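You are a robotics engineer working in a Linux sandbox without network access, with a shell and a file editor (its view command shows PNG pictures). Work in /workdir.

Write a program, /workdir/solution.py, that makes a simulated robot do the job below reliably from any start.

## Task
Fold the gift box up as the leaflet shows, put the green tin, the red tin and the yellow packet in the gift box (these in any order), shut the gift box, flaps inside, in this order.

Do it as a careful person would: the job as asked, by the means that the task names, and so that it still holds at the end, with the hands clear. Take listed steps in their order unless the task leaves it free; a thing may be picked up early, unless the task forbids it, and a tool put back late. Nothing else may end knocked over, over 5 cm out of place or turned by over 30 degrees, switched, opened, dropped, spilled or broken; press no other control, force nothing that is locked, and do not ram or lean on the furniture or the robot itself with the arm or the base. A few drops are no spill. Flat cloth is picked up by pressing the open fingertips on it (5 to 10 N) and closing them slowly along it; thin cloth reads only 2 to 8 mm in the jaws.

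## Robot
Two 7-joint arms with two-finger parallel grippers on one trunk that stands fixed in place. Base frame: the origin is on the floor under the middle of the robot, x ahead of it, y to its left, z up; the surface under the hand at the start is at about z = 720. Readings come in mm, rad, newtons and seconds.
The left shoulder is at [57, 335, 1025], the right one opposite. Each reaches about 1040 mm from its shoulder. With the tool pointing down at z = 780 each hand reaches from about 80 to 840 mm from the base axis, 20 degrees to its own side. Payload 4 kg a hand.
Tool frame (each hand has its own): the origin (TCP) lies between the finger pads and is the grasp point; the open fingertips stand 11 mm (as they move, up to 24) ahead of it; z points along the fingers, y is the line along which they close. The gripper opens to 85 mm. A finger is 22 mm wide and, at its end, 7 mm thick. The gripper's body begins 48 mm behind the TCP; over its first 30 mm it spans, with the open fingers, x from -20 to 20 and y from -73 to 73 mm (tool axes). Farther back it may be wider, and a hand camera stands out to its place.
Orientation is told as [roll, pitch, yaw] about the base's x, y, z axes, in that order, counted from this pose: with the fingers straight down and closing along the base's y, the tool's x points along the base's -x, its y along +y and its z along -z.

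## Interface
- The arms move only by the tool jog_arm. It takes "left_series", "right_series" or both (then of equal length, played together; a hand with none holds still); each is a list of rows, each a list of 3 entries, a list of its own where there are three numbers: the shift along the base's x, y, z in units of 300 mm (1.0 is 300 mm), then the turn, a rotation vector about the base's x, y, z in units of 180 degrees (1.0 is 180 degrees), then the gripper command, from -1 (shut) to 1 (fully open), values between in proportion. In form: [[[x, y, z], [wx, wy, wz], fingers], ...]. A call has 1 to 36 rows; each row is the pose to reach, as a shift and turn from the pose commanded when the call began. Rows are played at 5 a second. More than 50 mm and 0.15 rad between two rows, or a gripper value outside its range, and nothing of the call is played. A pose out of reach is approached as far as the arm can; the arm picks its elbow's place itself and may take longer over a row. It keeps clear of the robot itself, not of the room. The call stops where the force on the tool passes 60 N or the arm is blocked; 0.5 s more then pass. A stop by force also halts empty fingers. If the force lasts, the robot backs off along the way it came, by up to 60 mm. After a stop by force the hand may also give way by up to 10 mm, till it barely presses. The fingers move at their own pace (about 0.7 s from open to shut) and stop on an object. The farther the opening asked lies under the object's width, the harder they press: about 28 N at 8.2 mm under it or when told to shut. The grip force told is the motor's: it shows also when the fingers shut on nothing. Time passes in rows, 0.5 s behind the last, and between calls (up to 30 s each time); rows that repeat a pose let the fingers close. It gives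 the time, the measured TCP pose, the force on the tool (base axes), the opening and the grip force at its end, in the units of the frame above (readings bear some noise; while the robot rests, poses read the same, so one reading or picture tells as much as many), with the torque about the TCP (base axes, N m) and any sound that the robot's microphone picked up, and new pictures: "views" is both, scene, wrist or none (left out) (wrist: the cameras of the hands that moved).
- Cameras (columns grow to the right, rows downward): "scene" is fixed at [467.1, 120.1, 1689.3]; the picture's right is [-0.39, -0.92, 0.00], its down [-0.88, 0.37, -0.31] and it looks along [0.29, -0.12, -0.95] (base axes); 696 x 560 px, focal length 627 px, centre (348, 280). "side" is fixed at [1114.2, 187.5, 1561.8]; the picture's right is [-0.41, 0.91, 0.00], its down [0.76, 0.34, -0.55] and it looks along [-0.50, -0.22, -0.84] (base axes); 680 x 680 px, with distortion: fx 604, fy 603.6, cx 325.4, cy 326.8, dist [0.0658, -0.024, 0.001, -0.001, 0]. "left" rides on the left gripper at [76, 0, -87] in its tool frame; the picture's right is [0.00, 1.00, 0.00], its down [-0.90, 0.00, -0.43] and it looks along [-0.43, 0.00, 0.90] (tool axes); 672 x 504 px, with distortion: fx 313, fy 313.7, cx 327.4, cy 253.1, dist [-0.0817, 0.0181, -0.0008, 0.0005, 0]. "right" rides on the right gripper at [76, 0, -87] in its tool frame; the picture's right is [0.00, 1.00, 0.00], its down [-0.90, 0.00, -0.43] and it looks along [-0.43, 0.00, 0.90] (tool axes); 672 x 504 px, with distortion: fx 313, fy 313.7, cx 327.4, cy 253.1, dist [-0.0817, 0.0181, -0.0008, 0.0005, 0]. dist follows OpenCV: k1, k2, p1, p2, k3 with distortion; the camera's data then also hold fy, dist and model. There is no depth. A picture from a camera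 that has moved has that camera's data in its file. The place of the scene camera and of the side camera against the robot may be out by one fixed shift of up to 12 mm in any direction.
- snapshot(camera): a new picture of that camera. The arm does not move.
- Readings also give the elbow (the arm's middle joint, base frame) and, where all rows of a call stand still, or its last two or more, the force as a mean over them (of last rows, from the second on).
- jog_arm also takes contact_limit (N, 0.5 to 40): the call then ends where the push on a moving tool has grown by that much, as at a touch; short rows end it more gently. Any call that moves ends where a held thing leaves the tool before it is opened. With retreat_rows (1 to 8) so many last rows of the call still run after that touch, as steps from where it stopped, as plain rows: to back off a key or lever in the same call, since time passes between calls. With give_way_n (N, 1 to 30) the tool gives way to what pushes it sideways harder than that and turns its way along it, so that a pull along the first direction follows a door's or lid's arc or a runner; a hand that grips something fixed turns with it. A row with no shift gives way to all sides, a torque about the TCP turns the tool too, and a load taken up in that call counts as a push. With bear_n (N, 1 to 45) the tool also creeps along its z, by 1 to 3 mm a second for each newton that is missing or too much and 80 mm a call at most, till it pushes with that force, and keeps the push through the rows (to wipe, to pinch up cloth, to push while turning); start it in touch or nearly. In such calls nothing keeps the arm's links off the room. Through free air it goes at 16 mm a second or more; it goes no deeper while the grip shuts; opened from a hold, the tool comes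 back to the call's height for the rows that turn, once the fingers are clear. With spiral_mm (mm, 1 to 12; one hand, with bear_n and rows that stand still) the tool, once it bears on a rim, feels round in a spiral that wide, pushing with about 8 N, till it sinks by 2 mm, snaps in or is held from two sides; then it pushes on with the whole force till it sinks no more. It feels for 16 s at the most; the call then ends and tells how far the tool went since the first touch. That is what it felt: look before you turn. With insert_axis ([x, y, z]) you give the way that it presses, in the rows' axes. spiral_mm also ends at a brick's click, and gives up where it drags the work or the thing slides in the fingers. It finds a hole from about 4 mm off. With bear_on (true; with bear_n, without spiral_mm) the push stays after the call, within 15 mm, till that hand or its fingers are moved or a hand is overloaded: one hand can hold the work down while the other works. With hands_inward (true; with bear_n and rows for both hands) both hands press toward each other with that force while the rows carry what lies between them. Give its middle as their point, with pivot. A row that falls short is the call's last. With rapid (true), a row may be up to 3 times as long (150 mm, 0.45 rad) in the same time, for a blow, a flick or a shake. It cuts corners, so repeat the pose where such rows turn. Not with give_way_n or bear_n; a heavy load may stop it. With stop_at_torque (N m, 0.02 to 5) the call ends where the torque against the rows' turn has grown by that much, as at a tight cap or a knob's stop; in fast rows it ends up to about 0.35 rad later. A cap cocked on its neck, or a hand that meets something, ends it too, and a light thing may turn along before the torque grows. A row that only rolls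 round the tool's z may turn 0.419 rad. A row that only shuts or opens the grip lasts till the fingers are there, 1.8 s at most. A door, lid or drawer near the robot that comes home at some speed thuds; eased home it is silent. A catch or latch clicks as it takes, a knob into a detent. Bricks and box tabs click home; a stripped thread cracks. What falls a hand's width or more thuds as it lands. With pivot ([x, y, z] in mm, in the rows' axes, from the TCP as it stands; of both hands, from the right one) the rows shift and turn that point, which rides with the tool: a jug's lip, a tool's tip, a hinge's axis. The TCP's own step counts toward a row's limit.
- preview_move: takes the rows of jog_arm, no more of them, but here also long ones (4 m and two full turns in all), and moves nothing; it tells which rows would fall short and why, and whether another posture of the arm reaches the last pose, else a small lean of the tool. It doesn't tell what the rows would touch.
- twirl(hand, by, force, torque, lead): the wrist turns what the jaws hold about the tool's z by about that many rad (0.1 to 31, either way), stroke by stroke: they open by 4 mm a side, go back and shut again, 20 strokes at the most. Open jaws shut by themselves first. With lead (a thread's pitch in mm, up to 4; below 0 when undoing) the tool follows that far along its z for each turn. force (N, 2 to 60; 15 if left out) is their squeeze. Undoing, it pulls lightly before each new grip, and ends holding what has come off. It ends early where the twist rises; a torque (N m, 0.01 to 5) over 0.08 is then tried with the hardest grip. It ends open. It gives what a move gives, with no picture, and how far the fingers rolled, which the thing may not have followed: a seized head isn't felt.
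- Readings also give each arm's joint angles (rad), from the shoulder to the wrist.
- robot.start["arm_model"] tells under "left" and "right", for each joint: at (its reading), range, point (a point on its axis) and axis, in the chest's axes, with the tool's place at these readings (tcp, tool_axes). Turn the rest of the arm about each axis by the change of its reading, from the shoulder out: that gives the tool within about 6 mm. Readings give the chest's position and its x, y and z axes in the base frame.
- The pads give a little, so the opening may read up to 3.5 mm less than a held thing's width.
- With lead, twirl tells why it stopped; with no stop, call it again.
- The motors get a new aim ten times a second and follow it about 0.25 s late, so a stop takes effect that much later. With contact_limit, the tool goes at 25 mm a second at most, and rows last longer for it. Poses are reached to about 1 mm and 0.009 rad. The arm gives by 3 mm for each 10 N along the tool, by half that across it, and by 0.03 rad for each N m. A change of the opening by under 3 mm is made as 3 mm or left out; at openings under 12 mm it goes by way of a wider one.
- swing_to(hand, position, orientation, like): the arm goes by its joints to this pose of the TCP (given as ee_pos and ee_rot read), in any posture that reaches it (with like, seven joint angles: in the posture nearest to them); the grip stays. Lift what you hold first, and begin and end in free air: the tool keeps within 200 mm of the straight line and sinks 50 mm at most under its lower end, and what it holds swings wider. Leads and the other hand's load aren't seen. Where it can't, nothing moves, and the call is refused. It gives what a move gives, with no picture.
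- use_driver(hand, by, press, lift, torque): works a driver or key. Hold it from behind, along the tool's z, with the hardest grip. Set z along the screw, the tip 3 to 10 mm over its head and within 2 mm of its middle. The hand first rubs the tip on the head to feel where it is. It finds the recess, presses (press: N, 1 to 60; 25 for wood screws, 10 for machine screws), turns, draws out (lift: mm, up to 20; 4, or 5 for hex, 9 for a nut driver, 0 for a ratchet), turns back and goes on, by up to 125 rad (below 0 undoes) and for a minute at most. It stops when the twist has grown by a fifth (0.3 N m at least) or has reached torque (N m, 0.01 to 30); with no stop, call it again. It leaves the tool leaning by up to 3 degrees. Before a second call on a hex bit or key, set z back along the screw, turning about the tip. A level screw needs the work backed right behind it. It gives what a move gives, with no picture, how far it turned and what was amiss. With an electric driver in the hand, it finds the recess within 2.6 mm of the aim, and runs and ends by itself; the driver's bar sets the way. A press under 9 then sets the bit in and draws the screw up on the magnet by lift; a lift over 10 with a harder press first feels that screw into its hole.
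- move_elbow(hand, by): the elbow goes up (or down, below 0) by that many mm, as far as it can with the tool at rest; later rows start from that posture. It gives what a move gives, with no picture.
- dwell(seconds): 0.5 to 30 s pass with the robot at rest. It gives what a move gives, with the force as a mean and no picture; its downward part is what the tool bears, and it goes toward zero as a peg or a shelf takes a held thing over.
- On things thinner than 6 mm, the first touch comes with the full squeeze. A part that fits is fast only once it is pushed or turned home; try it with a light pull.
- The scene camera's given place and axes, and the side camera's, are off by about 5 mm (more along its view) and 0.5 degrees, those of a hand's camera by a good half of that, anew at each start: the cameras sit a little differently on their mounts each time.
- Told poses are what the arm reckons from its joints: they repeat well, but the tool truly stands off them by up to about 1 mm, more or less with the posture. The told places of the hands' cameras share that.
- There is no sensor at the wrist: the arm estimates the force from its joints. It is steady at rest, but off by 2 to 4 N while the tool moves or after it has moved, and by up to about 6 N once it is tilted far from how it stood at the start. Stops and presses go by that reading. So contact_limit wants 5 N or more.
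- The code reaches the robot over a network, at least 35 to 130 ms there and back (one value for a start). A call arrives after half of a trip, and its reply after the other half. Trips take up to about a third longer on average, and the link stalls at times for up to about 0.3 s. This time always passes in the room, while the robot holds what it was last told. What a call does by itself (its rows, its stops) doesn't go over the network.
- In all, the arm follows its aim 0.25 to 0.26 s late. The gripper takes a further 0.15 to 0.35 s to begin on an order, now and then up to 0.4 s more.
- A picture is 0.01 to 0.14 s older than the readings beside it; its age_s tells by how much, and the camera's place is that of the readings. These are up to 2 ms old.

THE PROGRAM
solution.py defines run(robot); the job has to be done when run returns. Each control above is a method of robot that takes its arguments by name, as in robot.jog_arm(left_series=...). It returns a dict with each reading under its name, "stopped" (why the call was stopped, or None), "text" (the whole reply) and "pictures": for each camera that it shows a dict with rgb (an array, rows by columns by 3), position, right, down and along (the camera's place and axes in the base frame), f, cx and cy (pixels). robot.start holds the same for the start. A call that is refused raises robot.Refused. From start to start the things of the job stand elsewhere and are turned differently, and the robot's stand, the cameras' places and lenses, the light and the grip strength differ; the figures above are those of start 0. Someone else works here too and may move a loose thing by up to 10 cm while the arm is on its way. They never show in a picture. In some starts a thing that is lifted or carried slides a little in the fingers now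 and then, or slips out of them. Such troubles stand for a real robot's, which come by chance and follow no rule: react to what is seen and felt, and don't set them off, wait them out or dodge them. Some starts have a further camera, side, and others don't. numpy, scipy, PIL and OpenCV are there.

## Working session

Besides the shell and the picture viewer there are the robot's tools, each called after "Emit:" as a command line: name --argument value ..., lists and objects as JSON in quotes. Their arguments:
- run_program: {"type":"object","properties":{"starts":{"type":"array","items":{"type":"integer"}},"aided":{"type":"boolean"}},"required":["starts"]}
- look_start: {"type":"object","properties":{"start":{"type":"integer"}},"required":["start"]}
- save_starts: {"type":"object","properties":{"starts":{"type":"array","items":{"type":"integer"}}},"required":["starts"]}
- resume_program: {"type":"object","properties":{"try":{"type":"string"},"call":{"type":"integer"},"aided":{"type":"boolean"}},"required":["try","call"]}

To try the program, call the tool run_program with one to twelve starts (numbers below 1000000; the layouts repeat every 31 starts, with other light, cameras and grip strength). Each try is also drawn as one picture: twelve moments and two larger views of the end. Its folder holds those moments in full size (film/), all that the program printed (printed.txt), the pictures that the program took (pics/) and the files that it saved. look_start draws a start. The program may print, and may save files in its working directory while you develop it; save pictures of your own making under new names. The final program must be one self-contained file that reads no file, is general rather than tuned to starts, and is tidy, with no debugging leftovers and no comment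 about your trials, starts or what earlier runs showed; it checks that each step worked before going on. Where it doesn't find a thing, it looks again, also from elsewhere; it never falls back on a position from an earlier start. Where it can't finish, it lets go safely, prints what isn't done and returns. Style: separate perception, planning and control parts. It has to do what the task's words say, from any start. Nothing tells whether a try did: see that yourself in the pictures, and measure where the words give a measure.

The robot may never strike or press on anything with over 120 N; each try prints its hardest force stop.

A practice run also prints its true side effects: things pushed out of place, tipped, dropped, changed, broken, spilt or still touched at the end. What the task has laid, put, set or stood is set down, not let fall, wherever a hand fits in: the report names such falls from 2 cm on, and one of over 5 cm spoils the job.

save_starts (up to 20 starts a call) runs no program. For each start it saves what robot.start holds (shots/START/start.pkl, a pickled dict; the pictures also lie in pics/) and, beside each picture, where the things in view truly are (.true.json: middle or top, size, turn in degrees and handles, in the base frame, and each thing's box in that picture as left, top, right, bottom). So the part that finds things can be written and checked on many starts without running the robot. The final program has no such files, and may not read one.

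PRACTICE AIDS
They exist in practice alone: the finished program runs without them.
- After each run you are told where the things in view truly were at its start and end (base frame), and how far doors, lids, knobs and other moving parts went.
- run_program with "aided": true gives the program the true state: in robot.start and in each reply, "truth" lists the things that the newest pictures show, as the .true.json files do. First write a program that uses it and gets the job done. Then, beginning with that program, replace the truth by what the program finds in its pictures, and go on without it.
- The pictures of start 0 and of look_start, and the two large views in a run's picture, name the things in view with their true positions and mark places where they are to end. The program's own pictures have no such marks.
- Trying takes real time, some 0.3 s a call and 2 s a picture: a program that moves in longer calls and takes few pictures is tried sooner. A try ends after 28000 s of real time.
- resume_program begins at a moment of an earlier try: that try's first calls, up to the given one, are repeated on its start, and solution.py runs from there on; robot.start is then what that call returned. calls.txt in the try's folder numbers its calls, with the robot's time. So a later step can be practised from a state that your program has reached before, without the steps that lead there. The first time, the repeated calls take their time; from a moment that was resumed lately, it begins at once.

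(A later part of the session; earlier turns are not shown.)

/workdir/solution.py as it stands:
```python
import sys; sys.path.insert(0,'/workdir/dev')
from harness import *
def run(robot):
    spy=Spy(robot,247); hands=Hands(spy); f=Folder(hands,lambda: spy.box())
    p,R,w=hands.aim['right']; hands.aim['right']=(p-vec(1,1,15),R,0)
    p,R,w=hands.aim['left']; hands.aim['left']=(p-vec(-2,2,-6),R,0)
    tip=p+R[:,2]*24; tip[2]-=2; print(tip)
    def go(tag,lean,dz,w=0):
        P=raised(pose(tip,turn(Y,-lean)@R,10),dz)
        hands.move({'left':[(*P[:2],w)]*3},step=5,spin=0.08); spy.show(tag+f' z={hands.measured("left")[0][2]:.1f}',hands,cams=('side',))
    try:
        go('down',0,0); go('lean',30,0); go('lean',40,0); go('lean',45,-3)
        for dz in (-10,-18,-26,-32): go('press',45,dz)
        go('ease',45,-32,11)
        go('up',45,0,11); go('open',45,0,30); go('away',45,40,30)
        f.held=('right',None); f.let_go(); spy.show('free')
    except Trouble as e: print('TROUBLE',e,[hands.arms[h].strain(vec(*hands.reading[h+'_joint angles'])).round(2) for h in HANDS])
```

```bash
cd /workdir; ls; wc -l core.py solution.py dev/*.py
```

```text
__pycache__
core.py
dev
pics
runs
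shots
solution.py
start0
  822 core.py
   17 solution.py
   68 dev/clear.py
   21 dev/geo.py
   34 dev/harness.py
  137 dev/lib.py
   14 dev/sheet.py
   25 dev/t1.py
   21 dev/t2.py
   21 dev/t3.py
   34 dev/t4.py
 1214 total
```

```bash
cd /workdir; sed -n 1,420p core.py
```

```text
"""Fold a mailer box from its flat blank, fill it and shut it."""
import re
from itertools import product

import cv2
import numpy as np
from scipy.spatial.distance import cdist
from scipy.spatial.transform import Rotation

# ----------------------------------------------------------------------------
# Geometry (mm, degrees)
# ----------------------------------------------------------------------------
X, Y, UP = np.eye(3)
TABLE = 720.0
HALF = 1.5                              # half the card's thickness
TOOL_DOWN = np.diag([-1.0, 1.0, -1.0])
HANDS = ("left", "right")


class Trouble(Exception):
    """A step that did not work."""


def vec(*values):
    return np.array(values, float)


def unit(v):
    return v / np.linalg.norm(v)


def sind(a):
    return np.sin(np.radians(a))


def cosd(a):
    return np.cos(np.radians(a))


def ramp(x, x0, x1):
    return float(np.clip((x - x0) / (x1 - x0), 0.0, 1.0))


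def turn(axis, degrees):
    x, y, z = axis
    k = np.array([[0, -z, y], [z, 0, -x], [-y, x, 0]])
    return np.eye(3) + sind(degrees) * k + (1 - cosd(degrees)) * k @ k


def rotvec(matrix):
    return Rotation.from_matrix(matrix).as_rotvec()


def wrap(degrees):
    return (degrees + 180.0) % 360.0 - 180.0


class Panel:
    """A stiff piece of the blank, drawn flat: u across, v from the front wall to the lid."""

    def __init__(self, parent, hinge, out, outline):
        self.parent = parent
        self.hinge = vec(*hinge, 0)
        self.out = vec(*out, 0)
        self.outline = np.array([(u, v, 0) for u, v in outline], float)
        self.length = float(((self.outline - self.hinge) @ self.out).max())

    def mirrored(self, parent, su=1, sv=1):
        flip = vec(su, sv)
        return Panel(parent, self.hinge[:2] * flip, self.out[:2] * flip, self.outline[:, :2] * flip)


def both_sides(half):
    return half + [(-u, v) for u, v in reversed(half)]


def make_panels():
    p = {
        "base": Panel(None, (0, 0), (0, 1), both_sides([(86.5, -76.5), (86.5, 76.5)])),
        "near side": Panel("base", (86.5, 0), (1, 0), [(86.5, -73.1), (139.8, -73.1), (139.8, 73.1), (86.5, 73.1)]),
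        "near back ear": Panel("near side", (114, 73.1), (0, 1),
                               [(89.8, 73.1), (138, 73.1), (138, 112), (128, 132), (89.8, 132)]),
        "front": Panel("base", (0, -76.5), (0, -1), both_sides([(88, -76.5), (88, -129.7)])),
        "top": Panel("front", (0, -129.7), (0, -1), both_sides([(85, -129.7), (85, -136.3)])),
        "inner": Panel("top", (0, -136.3), (0, -1), both_sides(
            [(85, -136.3), (82.5, -186), (68, -186), (65, -189.2), (35, -189.2), (32, -186)])),
        "back": Panel("base", (0, 76.5), (0, 1), both_sides([(86.5, 76.5), (86.5, 129.5)])),
        "lid": Panel("back", (0, 129.5), (0, 1), both_sides([(82, 129.5), (82, 272.6)])),
        "flap": Panel("lid", (0, 272.6), (0, 1), both_sides([(78, 272.6), (66, 317)])),
        "near wing": Panel("lid", (82, 216), (1, 0),
                           [(82, 134.5), (100, 142), (112, 156), (126, 184), (126, 249), (82, 266)]),
    }
    p["near front ear"] = p["near back ear"].mirrored("near side", sv=-1)
    for name in [n for n in p if n.startswith("near")]:
        p[name.replace("near", "far")] = p[name].mirrored(p[name].parent.replace("near", "far"), su=-1)
    return p


PANELS = make_panels()
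TAB = 3.2                               # how far the inner wall's tabs stand out


class Box:
    """The box's place on the table and the angle of every crease."""

    def __init__(self, x, y, yaw, angles=None):
        self.x, self.y, self.yaw = float(x), float(y), float(yaw)
        self.angles = dict.fromkeys(PANELS, 0.0)
        self.angles.update(angles or {})

    def folded(self, angles):
        return Box(self.x, self.y, self.yaw, {**self.angles, **angles})

    def shifted(self, shift):
        return Box(self.x + shift[0], self.y + shift[1], self.yaw, self.angles)

    def frame(self, name):
        """Rotation and offset that take a panel's flat drawing to the base frame."""
        panel = PANELS[name]
        if panel.parent is None:
            return turn(UP, self.yaw), vec(self.x, self.y, TABLE + HALF)
        rot, off = self.frame(panel.parent)
        fold = turn(np.cross(panel.out, UP), self.angles[name])
        return rot @ fold, off + rot @ (panel.hinge - fold @ panel.hinge)

    def point(self, name, u, v, height=0.0):
        rot, off = self.frame(name)
        return rot @ vec(u, v, height) + off

    def crease(self, name):
        """Middle of a panel's crease, the way from it to the free edge, and the inner face's normal."""
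        rot, off = self.frame(name)
        return rot @ PANELS[name].hinge + off, rot @ PANELS[name].out, rot[:, 2]

    def way(self, u, v):
        return turn(UP, self.yaw) @ vec(u, v, 0)


# ----------------------------------------------------------------------------
# Planning: the gripper and the arms
# ----------------------------------------------------------------------------
TRAVEL = TABLE + 190
PAD = 11.0                              # half a finger's width
WRIST = 310.0                           # from the TCP back to the wrist's centre
UPPER_ARM, FOREARM = 421.0, 314.0
REACH = 705.0                           # from the shoulder to the wrist, with some bend left in the elbow
SHOULDER = {"left": vec(57, 335, 1025), "right": vec(57, -335, 1025)}


def other(hand):
    return HANDS[hand == "left"]


def tip_ahead(width):
    """How far the fingertips stand ahead of the TCP."""
    return -32.85 + np.sqrt(3266 - (width / 2 - 5.8) ** 2)


def tool(camera_side, pitch=0.0):
    """Fingers down with the camera toward camera_side; pitch leans the hand that way."""
    side = unit(camera_side * vec(1, 1, 0))
    upright = np.column_stack([side, np.cross(-UP, side), -UP])
    return turn(np.cross(UP, side), pitch) @ upright


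def pose(tip, rot, width, local=(0.0, 0.0)):
    """The hand's pose with a point of the fingertips' plane at tip."""
    return tip - rot @ vec(*local, tip_ahead(width)), rot, width


def raised(hand_pose, height):
    return hand_pose[0] + height * UP, *hand_pose[1:]


def stretch(hand, hand_pose):
    position, rot, _ = hand_pose
    return np.linalg.norm(position - WRIST * rot[:, 2] - SHOULDER[hand])


def above(hand, hand_pose):
    """The pose at travelling height over this one, drawn toward the shoulder if it is out of reach."""
    position, rot, width = hand_pose
    position = vec(*position[:2], TRAVEL)
    while stretch(hand, (position, rot, width)) > REACH:
        position = position + 5 * unit((SHOULDER[hand] - position) * vec(1, 1, 0))
    return position, rot, width


def leaned(hand, tips, rot, width):
    """rot, leaned toward the shoulder just enough to bring all tips within reach."""
    axis = unit(np.cross(UP, SHOULDER[hand] - np.mean(tips, axis=0)))
    for lean in range(0, 46, 2):
        result = turn(axis, lean) @ rot
        if max(stretch(hand, pose(tip, result, width)) for tip in tips) < REACH:
            break
    return result


class Arm:
    """Kinematics of one arm, to choose its posture."""

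    ELBOW_OUT = -0.7

    def __init__(self, start, hand):
        model, chest = start["arm_model"][hand], vec(*start["chest position"])
        self.zero = np.array(model["at"])
        self.limits = np.array(model["range"])
        self.points = np.array(model["point"]) + chest
        self.axes = np.array([unit(vec(*a)) for a in model["axis"]])
        self.tcp = vec(*model["tcp"]) + chest
        self.rot = Rotation.from_matrix(np.array(model["tool_axes"]).T).as_matrix()

    def forward(self, joints):
        rot, off, points, axes = np.eye(3), np.zeros(3), [], []
        for point, axis, angle in zip(self.points, self.axes, joints - self.zero):
            points.append(rot @ point + off)
            axes.append(rot @ axis)
            step = turn(axis, np.degrees(angle))
            off, rot = off + rot @ (point - step @ point), rot @ step
        return rot @ self.tcp + off, rot @ self.rot, np.array(points), np.array(axes)

    def strain(self, joints):
        """Each joint's reading from -1 to 1 over its range."""
        return (joints - self.limits.mean(axis=1)) / np.ptp(self.limits, axis=1) * 2

    def solve(self, position, rot, joints, easing=34):
        """Joint angles for a pose, and how far they miss it. The first steps also ease the posture."""
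        for step in range(easing + 14):
            tcp, now, points, axes = self.forward(joints)
            error = np.r_[(position - tcp) / 300, rotvec(rot @ now.T)]
            if step > easing and np.linalg.norm(error) < 1e-3:
                break
            jacobian = np.vstack([np.cross(axes, tcp - points).T / 300, axes.T])
            inverse = jacobian.T @ np.linalg.inv(jacobian @ jacobian.T + 1e-3 * np.eye(6))
            move = inverse @ error
            if step < easing:
                ease = -0.5 * self.strain(joints) ** 21
                ease[2] += 0.5 * (self.ELBOW_OUT - joints[2])
                move += (np.eye(7) - inverse @ jacobian) @ ease
            move *= min(1.0, 0.3 / max(abs(move).max(), 1e-9))
            joints = np.clip(joints + move, self.limits[:, 0] + 0.02, self.limits[:, 1] - 0.02)
        return joints, 300 * np.linalg.norm(error)

    def posture(self, position, rot):
        """Elbow-up joint angles for a pose, with the most room left in the wrist's roll."""
        options = [self.solve(position, rot, vec(-0.1, 0.7, -0.6, 1.4, 0.3, 1.2, roll)) for roll in (-2, 0, 2)]
        return min(options, key=lambda o: o[1] + abs(self.strain(o[0])[6]) + abs(o[0][2] - self.ELBOW_OUT))[0]


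def balls(hand, hand_pose):
    """Centres and radii of balls that stand for a hand and its forearm; the first four are the fingers."""
    position, rot, width = hand_pose
    tip, gap = tip_ahead(width), width / 2
    paired = [(0, gap + 3, tip - 11, 12), (0, gap + 6, tip - 28, 13), (0, gap + 12, tip - 45, 18),
              (0, 42 + gap / 4, -62, 23), (78, 24, -100, 26)]
    local = np.array([(x, s * y, z, r) for x, y, z, r in paired for s in (1, -1)]
                     + [(0, 0, -75, 34), (-8, 0, -120, 50)] + [(0, 0, -z, 47) for z in (170, 215, 260, WRIST)])
    centres = local[:, :3] @ rot.T + position
    wrist, shoulder = centres[-1], SHOULDER[hand]
    span = min(np.linalg.norm(wrist - shoulder), UPPER_ARM + FOREARM - 1)
    ahead = unit(wrist - shoulder)
    run = (span ** 2 + UPPER_ARM ** 2 - FOREARM ** 2) / (2 * span)
    bend = turn(ahead, -33 * np.sign(shoulder[1])) @ unit(UP - ahead[2] * ahead)
    elbow = shoulder + run * ahead + np.sqrt(UPPER_ARM ** 2 - run ** 2) * bend
    return np.vstack([centres, np.linspace(wrist, elbow, 7)[1:]]), np.r_[local[:, 3], [47] * 6]


def clearance(first, second):
    return (cdist(first[0], second[0]) - first[1][:, None] - second[1]).min()


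def joined(sets):
    return np.vstack([s[0] for s in sets]), np.concatenate([s[1] for s in sets])


def card_balls(box):
    """Points of the panels that stand up from the table."""
    points = []
    for name, panel in PANELS.items():
        rot, off = box.frame(name)
        rim = np.linspace(panel.outline, np.roll(panel.outline, 1, axis=0), 12).reshape(-1, 3)
        points += [(rim.mean(axis=0) + k * (rim - rim.mean(axis=0))) @ rot.T + off for k in (0.5, 1)]
    points = np.vstack(points + [vec(0, 0, 3000)])
    points = points[points[:, 2] > TABLE + 6]
    return points, np.full(len(points), HALF)


def room_for(hand, touch, worker, card):
    """How well a holding hand keeps clear of the working hand, the raised card and the table."""
    centres, radii = body = balls(hand, touch)
    table = (centres[6:, 2] - radii[6:]).min() - TABLE
    return min(clearance(body, worker), 2 * clearance(body, card) + 15, 2 * table)


def holding_pose(hand, arm, spot, worker, card):
    """The best way to press on spot with shut fingers, as (room, pose)."""
    options = []
    for lean, toward, camera in product((10, 20, 30, 38, 45), range(0, 360, 20), range(0, 360, 30)):
        rot = turn(turn(UP, toward) @ Y, lean) @ tool(turn(UP, camera) @ X)
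        touch = pose(spot + (PAD * abs(rot[2, 0]) + 7 * abs(rot[2, 1])) * UP, rot, 0)
        if stretch(hand, touch) < REACH - 5:
            room = room_for(hand, touch, worker, card)
            options.append((min(room, 50) + 0.05 * room - 0.3 * lean, room, touch))
    for _, room, touch in sorted(options, key=lambda o: -o[0])[:40]:
        if abs(arm.strain(arm.posture(*touch[:2]))).max() < 0.9:
            return room, touch
    return -np.inf, None


def pushing_tip(origin, out, inward, length, rot, overlap):
    """Where the fingertips' middle is while they bear on a panel's outer face or on its edge."""
    side, ahead = rot[:, 0], rot[:, 2]
    if side @ out > 0:
        return origin + length * out - HALF * inward + PAD * side + overlap * ahead
    return origin + (length - overlap + 4 * (side @ out)) * out - (HALF + PAD * abs(side @ inward)) * inward


class Raising:
    """Poses that raise a panel's free edge from the table and bend the panel over its crease.

    An edge lifted by friction alone soon slips off. So one finger lifts it a little, then the
    other one, kept low, takes it over from below.
    """

    WIDTH = 40.0
    PRELOAD = 7.0

    def __init__(self, box, name, angle, offset=0.0, pitch=20.0):
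        self.box, self.name, self.angle, self.pitch = box, name, angle, pitch
        origin, self.out, _ = box.folded({name: 0}).crease(name)
        self.along = np.cross(UP, self.out)
        self.origin = origin + offset * self.along
        self.length = PANELS[name].length

    def at_edge(self, inward, height, yaw=8.0, roll=0.0):
        rot = turn(UP, -yaw) @ turn(self.out, -roll) @ tool(self.out)
        side = self.WIDTH / 2 + 3
        corner = self.origin + (self.length - inward) * self.out - side * self.along
        return pose(vec(*corner[:2], TABLE + height), rot, self.WIDTH, (-PAD, side))

    def entry(self):
        return self.at_edge(-8, 8)

    def hand_over(self, inward):
        return ([self.at_edge(inward, -0.7)] + [self.at_edge(inward, roll, 8, roll) for roll in (2, 4, 6, 8, 10)]
                + [self.at_edge(inward, 10, yaw, 10) for yaw in (6, 4, 2, 0)])

    def first(self):
        return np.degrees(np.arcsin(9.0 / self.length))

    def overlap(self, angle):
        return 4.5 + 9.5 * ramp(angle, self.first(), 70)

    def shape(self, angle):
        return self.box.folded({self.name: angle})

    def at(self, angle):
        part = ramp(angle, self.first(), self.first() + 30)
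        rot = tool(self.out, self.pitch * part)
        way, normal = cosd(angle) * self.out + sind(angle) * UP, cosd(angle) * UP - sind(angle) * self.out
        length = self.length - self.PRELOAD * (1 - ramp(angle + self.pitch, 35, 65))
        tip = pushing_tip(self.origin, way, normal, length, rot, self.overlap(angle))
        return pose(tip, turn(self.out, -10 * (1 - part)) @ rot, self.WIDTH)

    def arc(self, start, end, step=5):
        return [self.at(a) for a in np.linspace(start, end, int(abs(end - start) / step) + 2)]

    def bend(self):
        return self.arc(self.first() + 4, self.angle)

    def release(self):
        back = self.arc(self.angle, self.angle / 2 - 2, 10)
        return back + [(back[-1][0] + 6 * self.out + 40 * UP, *back[-1][1:])]

    def outline(self):
        """The poses that bound the room which the hand needs."""
        return [self.entry(), self.at(90), self.at(self.angle), self.at(self.angle / 2)]

    def shapes(self):
        return [self.shape(a) for a in (90, self.angle)]


class Curling(Raising):
    """Raising for the inner wall. It is pushed near its foot, so that the top strip turns with it."""

    def __init__(self, box, pitch):
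        super().__init__(box, "top", 125, 0.0, pitch)
        self.length += PANELS["inner"].length - TAB

    def overlap(self, angle):
        return super().overlap(angle) + 6 * ramp(angle, 70, 110)


class Lifting:
    """Poses that pinch the standing inner wall and lift the front wall with it."""

    def __init__(self, box, camera, lean):
        self.box = box
        self.side = camera * box.way(1, 0)
        self.lean = camera * lean

    def shape(self, front, upright):
        """The box with the inner wall at the angle upright to the table."""
        inner = self.box.angles["inner"]
        return self.box.folded({"front": front, "top": upright - front - inner})

    def at(self, front, upright, width, depth=25.0):
        origin, way, _ = self.shape(front, upright).crease("inner")
        rot = np.column_stack([self.side, np.cross(-way, self.side), -way])
        return pose(origin + depth * way, turn(rot[:, 1], -self.lean) @ rot, width)

    def start(self):
        return self.box.angles["front"], sum(self.box.angles[n] for n in ("front", "top", "inner"))

    def entry(self):
        return self.at(*self.start(), 50, 75)

    def bend(self):
        return ([self.at(*self.start(), width) for width in (50, 35, 20, 8, 0, 0, 0, 0)]
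                + [self.at(*angles, 0) for angles in np.linspace(self.start(), (55, 112), 12)])
```

```bash
cd /workdir; sed -n 420,822p core.py
```

```text
                + [self.at(*angles, 0) for angles in np.linspace(self.start(), (55, 112), 12)])

    def release(self):
        return [self.at(35, 108, width) for width in (0, 30, 60, 60, 60)] + [raised(self.at(35, 108, 60), 60)]

    def outline(self):
        return [self.entry(), self.at(*self.start(), 50), self.at(55, 112, 0), self.release()[-1]]

    def shapes(self):
        return [self.shape(55, 112)]


class Tucking:
    """Poses that swing an ear into the box, then squeeze it toward its side wall.

    The first stroke pushes low with a flat pad, or else the side wall gives before the ear does.
    """

    def __init__(self, box, name, camera, angle=150.0):
        self.name, self.angle = name, angle
        self.found = box.crease(name)[0] + 50 * box.crease(name)[1]
        self.box = box.folded({PANELS[name].parent: 90, name: 0})
        origin, self.out, self.inward = self.box.crease(name)
        self.origin = vec(*origin[:2], TABLE)
        self.rot = tool(camera * self.out)

    def place(self, out, inward, height, width):
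        return pose(self.origin + out * self.out + inward * self.inward + height * UP, self.rot, width)

    def swung(self, angle, width=22.0):
        """The outer finger's pad on the ear."""
        return self.place(44 * cosd(angle) + HALF * sind(angle) + PAD,
                          44 * sind(angle) - HALF * cosd(angle) + width / 2, 12, width)

    def squeezed(self, angle, slack):
        """The inner finger on the ear, and the outer one slack off the side wall."""
        gap = HALF + PAD * abs(sind(angle)) + 6.5 * abs(cosd(angle))
        pad = 43 * sind(angle) - gap * cosd(angle) - 6.5
        width = float(np.clip(pad + HALF + slack, 15, 80))
        return self.place(43 * cosd(angle) + gap * sind(angle), pad - width / 2, 25, width)

    def entry(self):
        return self.place(56, min((self.found - self.origin) @ self.inward, 0), 12, 50)

    def bend(self):
        return ([self.swung(0, 35)] + [self.swung(a) for a in range(0, 81, 8)]
                + [self.place(75, 50, 20, 30), self.place(75, -12, 25, 35)]
                + [self.squeezed(a, np.interp(a, (115, 145), (35, 0))) for a in np.arange(20, self.angle + 1, 10)])

    def release(self):
        back = [self.squeezed(a, np.interp(a, (70, 100), (15, 0))) for a in np.arange(self.angle, 59, -10)]
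        return back + [raised(back[-1], 45)]

    def outline(self):
        return [self.entry(), self.swung(80), self.place(75, 50, 20, 30), self.squeezed(90, 35),
                self.squeezed(120, 30), self.squeezed(self.angle, 0), self.release()[-1]]

    def shapes(self):
        return [self.box.folded({self.name: a}) for a in (45, 90, 135)]


class Rolling:
    """Poses that scoop the front wall up with one finger, then pinch the inner wall down against it."""

    def __init__(self, box, camera, lean):
        self.box = box
        self.side = camera * box.way(1, 0)
        self.lean = camera * lean

    def shape(self, front, roll):
        inner = min(roll, 80 + roll / 18)
        return self.box.folded({"front": front, "top": roll - inner, "inner": inner})

    def between(self, outer, inner, lean=0.0):
        """The pose with one fingertip at each of two points."""
        ahead = np.cross(unit(inner - outer), self.box.way(1, 0))
        rot = np.column_stack([self.side, np.cross(ahead, self.side), ahead])
        return pose((inner + outer) / 2, turn(rot[:, 1], -lean) @ rot, np.linalg.norm(inner - outer))

    def on_front(self, front, height=33.0):
        return self.shape(front, 0).point("front", 0, -76.5 - height, -HALF)

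    def scoop(self, outer, width=84.0):
        return self.between(outer, outer + width * (cosd(56) * self.box.way(0, 1) + sind(56) * UP))

    def pinch(self, roll):
        """The inner finger stays near the free edge, where it has the most leverage."""
        inner = self.shape(90, roll).point("inner", 0, -136.3 - np.interp(roll, (70, 85, 150), (33, 41, 44)), -HALF)
        outer = self.on_front(90, min(33, inner[2] - TABLE - HALF))
        deeper = np.interp(roll, (80, 110, 130, 150), (0, 5, 5, 0))
        return raised(self.between(outer, inner, self.lean * ramp(roll, 90, 150)), -deeper)

    def squeeze(self, height):
        return *raised(self.pinch(180), height)[:2], 0

    def low(self):
        return self.scoop(self.box.point("base", 0, -76.5 - 58, 12))

    def entry(self):
        position, rot, width = self.low()
        return position - 35 * rot[:, 2], rot, width

    def bend(self):
        return ([self.low()] + [self.scoop(self.on_front(front)) for front in range(30, 91, 10)]
                + [self.scoop(self.on_front(90), width) for width in (75, 65, 58, 58)]
                + [self.pinch(roll) for roll in range(70, 181, 5)] + [self.squeeze(height) for height in (0, 0, 0, 2, 4, 4, 4, 4, 2, 0, -2, -4, -6)])

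    def release(self):
        position, rot, _ = self.pinch(180)
        return [(position, rot, 30)] * 4 + [(position + 50 * UP, rot, 30)]

    def outline(self):
        return [self.entry(), self.scoop(self.on_front(90)), self.pinch(130), self.pinch(180)]

    def shapes(self):
        return [self.shape(90, roll) for roll in (75, 135)]


def within_reach(hand, arm, poses):
    """Whether one posture of the arm serves for all the poses."""
    if max(stretch(hand, p) for p in poses) > REACH + 10:
        return False
    joints = arm.posture(*poses[0][:2])
    for position, rot, _ in poses:
        joints, miss = arm.solve(position, rot, joints, 0)
        if miss > 1 or abs(arm.strain(joints)).max() > 0.96:
            return False
    return True


def share_work(arms, plans, spots, held=None):
    """Picks the plan, the hand for it and the other hand's hold that leave the most room.

    held is a hold that is already taken, as (hand, pose). It is kept if it leaves room enough.
    """
    best = (8.0, None)
    for (rank, plan), hand in product(enumerate(plans), HANDS):
        work = plan.outline()
        work = [above(hand, work[0]), *work, above(hand, work[-1])]
        if not all(within_reach(hand, arms[hand], path) for path in (work, work[:2] + plan.bend())):
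            continue
        worker, card = joined([balls(hand, p) for p in work]), joined([card_balls(box) for box in plan.shapes()])
        if held and held[0] != hand and room_for(*held, worker, card) > 30:
            print('kept', rank, hand)
            return rank, hand, held[1]
        for order, spot in enumerate(spots):
            if best[0] >= 47 - 2 * rank - 3 * order:
                break
            room, touch = holding_pose(other(hand), arms[other(hand)], spot, worker, card)
            score = min(room, 50) - 2 * rank - 3 * order
            if score > best[0]:
                best = (score, (rank, hand, touch))
    if best[1] is None:
        raise Trouble("no way to hold the box while folding it")
    print('share', round(best[0]), best[1][:2], np.round(best[1][2][0]), 'lean', np.degrees(np.arccos(-best[1][2][1][2, 2])).round())
    return best[1]


# ----------------------------------------------------------------------------
# Control
# ----------------------------------------------------------------------------
class Hands:
    """Moves the two hands through poses given as (position, rotation, opening)."""

    PARKED = {"left": vec(380, 360, 980), "right": vec(380, -560, 980)}

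    def __init__(self, robot):
        self.robot = robot
        self.reading = robot.start
        self.arms = {hand: Arm(robot.start, hand) for hand in HANDS}
        self.aim = {hand: (*self.measured(hand), round(self.opening(hand))) for hand in HANDS}
        self.clicks = 0

    def measured(self, hand):
        rot = Rotation.from_euler("xyz", self.reading[hand + "_ee_rot"]).as_matrix() @ TOOL_DOWN
        return vec(*self.reading[hand + "_ee_pos"]), rot

    def force(self, hand):
        return vec(*self.reading[hand + "_contact_force"])

    def opening(self, hand):
        return self.reading[hand + "_width"]

    def note(self, reading):
        self.reading = reading
        self.clicks += reading["text"].count("click")

    def rows(self, hand, poses, step, spin):
        position, rot, _ = self.aim[hand]
        rows = []
        for goal, goal_rot, width in poses:
            twist = rotvec(goal_rot @ rot.T)
            count = int(np.ceil(max(np.linalg.norm(goal - position) / step, np.linalg.norm(twist) / spin, 1) - 1e-6))
            for part in np.arange(1, count + 1) / count:
                rows.append((position + part * (goal - position),
                             Rotation.from_rotvec(part * twist).as_matrix() @ rot, width))
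            position, rot = goal, goal_rot
        return rows

    def play(self, rows, **options):
        """One call. Returns how many rows were played, and what ended the call early, if anything."""
        series = {}
        for hand, part in rows.items():
            position, rot, _ = self.aim[hand]
            series[hand + "_series"] = [[((p - position) / 300).tolist(), (rotvec(r @ rot.T) / np.pi).tolist(),
                                         float(np.clip(w / 42.5 - 1, -1, 1))] for p, r, w in part]
        self.note(self.robot.jog_arm(**series, **options))
        reason = self.reading["stopped"] or next((line for line in self.reading["text"].splitlines()
                                                  if "short by" in line), None)
        last = re.search(r"row (\d+)", reason or "")
        played = int(last.group(1)) if last else len(part)
        self.aim.update({hand: part[played - 1] for hand, part in rows.items()})
        if reason:
            for hand in HANDS if self.reading["stopped"] else rows:
                self.aim[hand] = (*self.measured(hand), self.aim[hand][2])
        return played, reason

    def move(self, paths, step=40.0, spin=0.13, may_stop=False, **options):
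        """Plays one path a hand. Returns whether they were played to their end.

        Card that slips between the fingers, or a pose that is missed by little, does not end the paths.
        """
        setbacks, still = 0, {hand: self.aim[hand] for hand in HANDS if hand not in paths}
        while True:
            rows = {hand: self.rows(hand, poses, step, spin) for hand, poses in paths.items()}
            total = max(map(len, rows.values()))
            size = min(total, 36, int(3.0 / spin))
            played, reason = self.play({hand: (r + r[-1:] * total)[:size] for hand, r in rows.items()}, **options)
            if reason:
                setbacks += 1
                short = re.search(r"short by ([\d.]+) mm and ([\d.]+) rad", reason)
                slight = "left the tool" in reason or short and float(short[1]) < 4 and float(short[2]) < 0.15
                if may_stop and not short:
                    return False
                if not slight or setbacks > 12:
                    raise Trouble(reason)
                for hand, aim in still.items():
                    if self.aim[hand] is not aim:
                        self.play({hand: self.rows(hand, [aim], 10, spin)})
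            if played >= total:
                return True
            paths = {hand: r[played:] or r[-1:] for hand, r in rows.items()}

    def shifted(self, hand, shift, width=None):
        position, rot, now = self.aim[hand]
        return position + shift, rot, now if width is None else width

    def grip(self, hand, width):
        self.move({hand: [self.shifted(hand, 0, width)] * 4})

    def wait(self, seconds):
        self.note(self.robot.dwell(seconds=seconds))

    def rise(self, hand):
        if self.aim[hand][0][2] < TRAVEL - 1:
            self.move({hand: [above(hand, self.aim[hand])]})

    def swing(self, hand, position, rot):
        """Goes through free air to a pose, into a posture that suits it."""
        arm = self.arms[hand]
        joints = arm.posture(position, rot)
        if abs(joints - vec(*self.reading[hand + "_joint angles"])).max() < 0.5:
            self.move({hand: [(position, rot, self.aim[hand][2])]})
            return
        orientation = Rotation.from_matrix(rot @ TOOL_DOWN).as_euler("xyz")
        try:
            self.note(self.robot.swing_to(hand=hand, position=position.tolist(),
                                          orientation=orientation.tolist(), like=joints.tolist()))
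        except self.robot.Refused as refusal:
            raise Trouble(str(refusal))
        if self.reading["stopped"]:
            self.aim[hand] = (*self.measured(hand), self.aim[hand][2])
            raise Trouble(self.reading["stopped"])
        self.aim[hand] = (position, rot, self.aim[hand][2])

    def hover(self, hand, goal):
        """Rises, travels and stops above a pose."""
        position, rot, width = above(hand, goal)
        self.rise(hand)
        self.swing(hand, position, rot)
        self.aim[hand] = (position, rot, width)

    def park(self, hand):
        self.rise(hand)
        self.move({hand: [(self.PARKED[hand], *self.aim[hand][1:])]})


class Folder:
    """The hand movements that fold the box."""

    def __init__(self, hands, look):
        self.hands = hands
        self.look = look
        self.held = None

    def hold(self, hand, touch):
        """Presses the card straight down with shut fingers."""
        hands = self.hands
        hands.hover(hand, touch)
        self.held = (hand, touch)
        hands.move({hand: [raised(touch, 70), raised(touch, 8)]})
        rest = hands.force(hand)
        hands.move({hand: [raised(touch, -15)]}, step=6)
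        for _ in range(3):
            missing = 34 * UP - (hands.force(hand) - rest)
            if np.linalg.norm(missing) < 5:
                break
            position = hands.measured(hand)[0]
            give = position - hands.aim[hand][0] + np.clip(0.6 * missing, -10, 10)
            give *= min(1.0, 29 / np.linalg.norm(give))
            hands.move({hand: [(position - give, *touch[1:])]}, step=6)

    def let_go(self):
        if not self.held:
            return
        hand, self.held = self.held[0], None
        now = (*self.hands.measured(hand), self.hands.aim[hand][2])
        self.hands.move({hand: [raised(now, 2), raised(now, 12), raised(now, 70)]})
        self.hands.rise(hand)

    def pick_edge(self, hand, plan):
        """Brings a finger to bear on a flat edge. Returns the poses that take it up."""
        hands = self.hands
        hands.move({hand: [plan.at_edge(-8, -0.7)]}, step=4)
        rest = hands.force(hand)
        hands.move({hand: [plan.at_edge(7, -0.7)]}, step=4)
        push = (hands.force(hand) - rest) @ plan.out
        print('push', push.round(1))
        inward = 7 + np.clip(0.5 * (12 - push), -2, 6)
        shift = (plan.PRELOAD - inward) * plan.out
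        return plan.hand_over(inward) + [(p + shift, *rest) for p, *rest in plan.bend()]

    def fold(self, plans, spots, seconds=12, keep=False):
        """One hand holds the box at one of the spots while the other carries out one of the plans."""
        hands = self.hands
        box = self.look()
        rank, hand, touch = share_work(hands.arms, plans(box), [box.point(*spot, HALF) for spot in spots],
                                       self.held if keep else None)
        if not self.held or touch is not self.held[1]:
            self.let_go()
            hands.park(hand)
            self.hold(other(hand), touch)
        hands.hover(hand, plans(box)[rank].entry())
        plan = plans(self.look())[rank]
        hands.move({hand: [raised(plan.entry(), 70)] * 3 + [plan.entry()]})
        path = self.pick_edge(hand, plan) if isinstance(plan, Raising) else plan.bend()
        if self.verbose:
            for k in range(0, len(path), self.verbose):
                hands.move({hand: path[k:k + self.verbose]}, spin=0.08)
                self.report(k)
        else:
            hands.move({hand: path}, spin=0.08)
        hands.wait(seconds)
        self.report('bent')
        hands.move({hand: plan.release()})
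        hands.rise(hand)

    verbose = 0

    def fold_side(self, name):
        sign = 1 if name.startswith("near") else -1
        self.fold(lambda box: [Raising(box, name, 156, offset, pitch) for pitch in (20, 5, -5) for offset in (0, -40, 40)],
                  [("base", -15 * sign, v) for v in (0, -40, 40)])

    def fold_ear(self, name):
        u = -30 if name.startswith("near") else 30
        spots = [("base", u, 0), ("base", u, -40)] if "back" in name else [("base", u, 30), ("base", u, -10), ("base", 1.6 * u, -40)]
        self.fold(lambda box: [Tucking(box, name, camera) for camera in (1, -1)], spots, 10, True)

    def curl_front(self):
        self.fold(lambda box: [Curling(box, pitch) for pitch in (20, 30)], [("base", 0, 35)], 8)

    def lift_front(self):
        self.fold(lambda box: [Lifting(box, camera, lean) for lean in (0, 15, 30) for camera in (1, -1)], [("base", 0, 35)], 5, True)

    def roll_front(self):
        self.fold(lambda box: [Rolling(box, camera, lean) for lean in (0, 15, 30) for camera in (1, -1)], [("base", 0, 35)], 1, True)

    def slide(self, hand, name, goal, camera):
        """Pinches a standing wall and slides the box to goal."""
        hands = self.hands

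        def pinch(box, width):
            origin, up, normal = box.crease(name)
            side = np.cross(normal, up) * np.sign(np.cross(normal, up) @ camera)
            return pose(origin + 26 * up, np.column_stack([side, np.cross(-up, side), -up]), width)

        self.let_go()
        hands.park(other(hand))
        hands.hover(hand, pinch(self.look(), 50))
        box = self.look()
        hands.move({hand: [raised(pinch(box, 50), 60), pinch(box, 50)]})
        hands.move({hand: [pinch(box, w) for w in (35, 20, 8, 0, 0, 0, 0)]})
        self.report('pinched')
        swing = wrap(goal.yaw - box.yaw)
        stages = [Box(box.x + k * (goal.x - box.x), box.y + (k if goal.y > box.y else min(1, 2 * k)) * (goal.y - box.y),
                      box.yaw + k * swing, box.angles) for k in np.linspace(0, 1, 11)]
        hands.move({hand: [pinch(stage, 0) for stage in stages]}, step=20)
        hands.move({hand: [pinch(stages[-1], w) for w in (0, 20, 30, 30, 30)] + [raised(pinch(stages[-1], 30), 60)]})
        hands.rise(hand)

    def report(self, tag):
        pass
```

```bash
cd /workdir; cat solution.py; cat dev/harness.py; cat dev/lib.py | head -60; ls runs | tail -12
```

```text
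import sys; sys.path.insert(0,'/workdir/dev')
from harness import *
def run(robot):
    spy=Spy(robot,247); hands=Hands(spy); f=Folder(hands,lambda: spy.box())
    p,R,w=hands.aim['right']; hands.aim['right']=(p-vec(1,1,15),R,0)
    p,R,w=hands.aim['left']; hands.aim['left']=(p-vec(-2,2,-6),R,0)
    tip=p+R[:,2]*24; tip[2]-=2; print(tip)
    def go(tag,lean,dz,w=0):
        P=raised(pose(tip,turn(Y,-lean)@R,10),dz)
        hands.move({'left':[(*P[:2],w)]*3},step=5,spin=0.08); spy.show(tag+f' z={hands.measured("left")[0][2]:.1f}',hands,cams=('side',))
    try:
        go('down',0,0); go('lean',30,0); go('lean',40,0); go('lean',45,-3)
        for dz in (-10,-18,-26,-32): go('press',45,dz)
        go('ease',45,-32,11)
        go('up',45,0,11); go('open',45,0,30); go('away',45,40,30)
        f.held=('right',None); f.let_go(); spy.show('free')
    except Trouble as e: print('TROUBLE',e,[hands.arms[h].strain(vec(*hands.reading[h+'_joint angles'])).round(2) for h in HANDS])
import sys; sys.path.insert(0,'/workdir')
import numpy as np, core
from core import *
NAMES={'right side':'near side','left side':'far side','right back ear':'near back ear','left back ear':'far back ear','right front ear':'near front ear','left front ear':'far front ear','front wall':'front','wall top':'top','inner wall':'inner','back wall':'back','lid':'lid','lid flap':'flap','right lid wing':'near wing','left lid wing':'far wing'}
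SH={v:''.join(w[0] for w in v.split()).upper() if ' ' in v else v for v in NAMES.values()}
class Spy:
    """counts calls and collects truth"""
    def __init__(s,robot,n0=0):
        s._r=robot; s.start=robot.start; s.Refused=robot.Refused; s.n=n0; s.truth={}; s.fresh=set(); s.take(robot.start)
    def take(s,r):
        if r.get('truth'):
            for x in r['truth']: s.truth[x['name']]=x; s.fresh.add(x['name'])
    def __getattr__(s,k):
        f=getattr(s._r,k)
        def g(**a):
            s.n+=1; r=f(**a); s.take(r)
            for l in r['text'].split('\n'):
                if 'sound' in l or 'click' in l or 'thud' in l: print(f'[{s.n}]',l[:100])
            if r.get('stopped'): print(f'[{s.n}] STOP',r['stopped'][:110])
            return r
        return g
    def box(s,snap=True,cams=('scene','side')):
        if snap:
            s.fresh=set()
            for c in cams:
                if c!='side' or s.side: s.snapshot(camera=c)
        b=s.truth['gift box']
        return Box(b['centre'][0],b['centre'][1],b['yaw'],{v:s.truth['gift box '+k]['now'] for k,v in NAMES.items() if 'gift box '+k in s.truth})
    side=True; brief=True
    def show(s,tag,hands=None,snap=True,cams=('scene','side')):
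        b=s.box(snap,cams); f=lambda v:','.join(f'{x:.0f}' for x in v)
        print(f"[{s.n}] {tag}:",f"{b.x:.0f},{b.y:.0f},{b.yaw:.0f} t"+str(s.truth["gift box"]["tilt"]),' '.join(f"{SH[v]}={b.angles[v]:.0f}{'' if 'gift box '+k in s.fresh else '?'}" for k,v in NAMES.items() if abs(b.angles[v])>1 and not (s.brief and ('side' in v or 'ear' in v.split()) and abs(b.angles[v]-90)<3.5)),
              *([f"| {h[0]} F={f(hands.force(h))} e={f(hands.measured(h)[0]-hands.aim[h][0])} w={hands.opening(h):.0f}/{hands.reading[h+'_grasp_force']:.0f}" for h in HANDS] if hands else []))
        return b
import numpy as np, cv2, pickle, json
from scipy.spatial.transform import Rotation as Rot, Slerp
R0=np.diag([-1.,1.,-1.])
def rpy2R(r): return Rot.from_euler('xyz',r).as_matrix()@R0
def R2rpy(R): return Rot.from_matrix(R@R0).as_euler('xyz')
def rv(v): return Rot.from_rotvec(v).as_matrix()
def Rz(d): return rv([0,0,np.radians(d)])
def Rx(d): return rv([np.radians(d),0,0])
def Ry(d): return rv([0,np.radians(d),0])
def g2w(w): return float(np.clip(w/42.5-1,-1,1))
class Bot:
    def __init__(s,robot):
        s.r=robot; s.last=robot.start; s.cmd={}; s.n=0
        for h in('left','right'):
            s.sync(h); s.cmd[h][2]=85. if s.last[h+'_width']>83 else (0. if s.last[h+'_width']<5 else s.last[h+'_width'])
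        s.truth={}
        s.upd(robot.start)
    def upd(s,r):
        if 'time_s' in r and 'left_ee_pos' in r: s.last=r
        t=r.get('truth')
        if t:
            s.fresh=set()
            if isinstance(t,dict): t=t.get('things',t)
            for x in t: s.truth[x['name']]=x; s.fresh.add(x['name'])
    def meas(s,h): return np.array(s.last[h+'_ee_pos'],float),rpy2R(s.last[h+'_ee_rot'])
    def sync(s,h):
        p,R=s.meas(h); w=s.cmd[h][2] if h in s.cmd else 85.
        s.cmd[h]=[p,R,w]
    def dense(s,h,wps,step,ang):
        p,R,w=s.cmd[h]; out=[]
        for q in wps:
            p1=np.array(q[0],float); R1=R if q[1] is None else q[1]; w1=w if len(q)<3 or q[2] is None else q[2]
            d=Rot.from_matrix(R1@R.T).as_rotvec()
            n=max(1,int(np.ceil(max(np.linalg.norm(p1-p)/step,np.linalg.norm(d)/ang))))
            for k in range(1,n+1): out.append((p+(p1-p)*k/n,rv(d*k/n)@R,w1))
            p,R,w=p1,R1,w1
        return out
    def go(s,left=None,right=None,step=40,ang=0.13,**kw):
        P={h:s.dense(h,w,step,ang) for h,w in(('left',left),('right',right)) if w}
        n=max(len(v) for v in P.values())
        for h in P: P[h]+=[P[h][-1]]*(n-len(P[h]))
        i=0
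        while i<n:
            m=min(36,n-i)
            for h in P:
                for k in range(m):
                    if Rot.from_matrix(P[h][i+k][1]@s.cmd[h][1].T).magnitude()>2.9: m=k;break
            a={}
            for h in P:
                p,R,w=s.cmd[h]
                a[h+'_series']=[[((q-p)/300).tolist(),(Rot.from_matrix(Q@R.T).as_rotvec()/np.pi).tolist(),g2w(x)] for q,Q,x in P[h][i:i+m]]
            r=s.r.jog_arm(**a,**kw); s.upd(r); s.n+=1
            for h in P: s.cmd[h]=list(P[h][i+m-1])
            if 'short' in r['text'] or 'reach' in r['text']:
                print('SHORT',[l for l in r['text'].split('\n') if 'short' in l or 'reach' in l])
                for h in P: s.sync(h)
                return r
            if r['stopped']:
                print('STOPPED',r['stopped'][:90])
                for h in P: s.sync(h)
026_start22
027_start22
028_start26
029_start26
030_start26
031_start26
032_start26
033_start26
034_start26
035_start26
036_start26
037_start26
```

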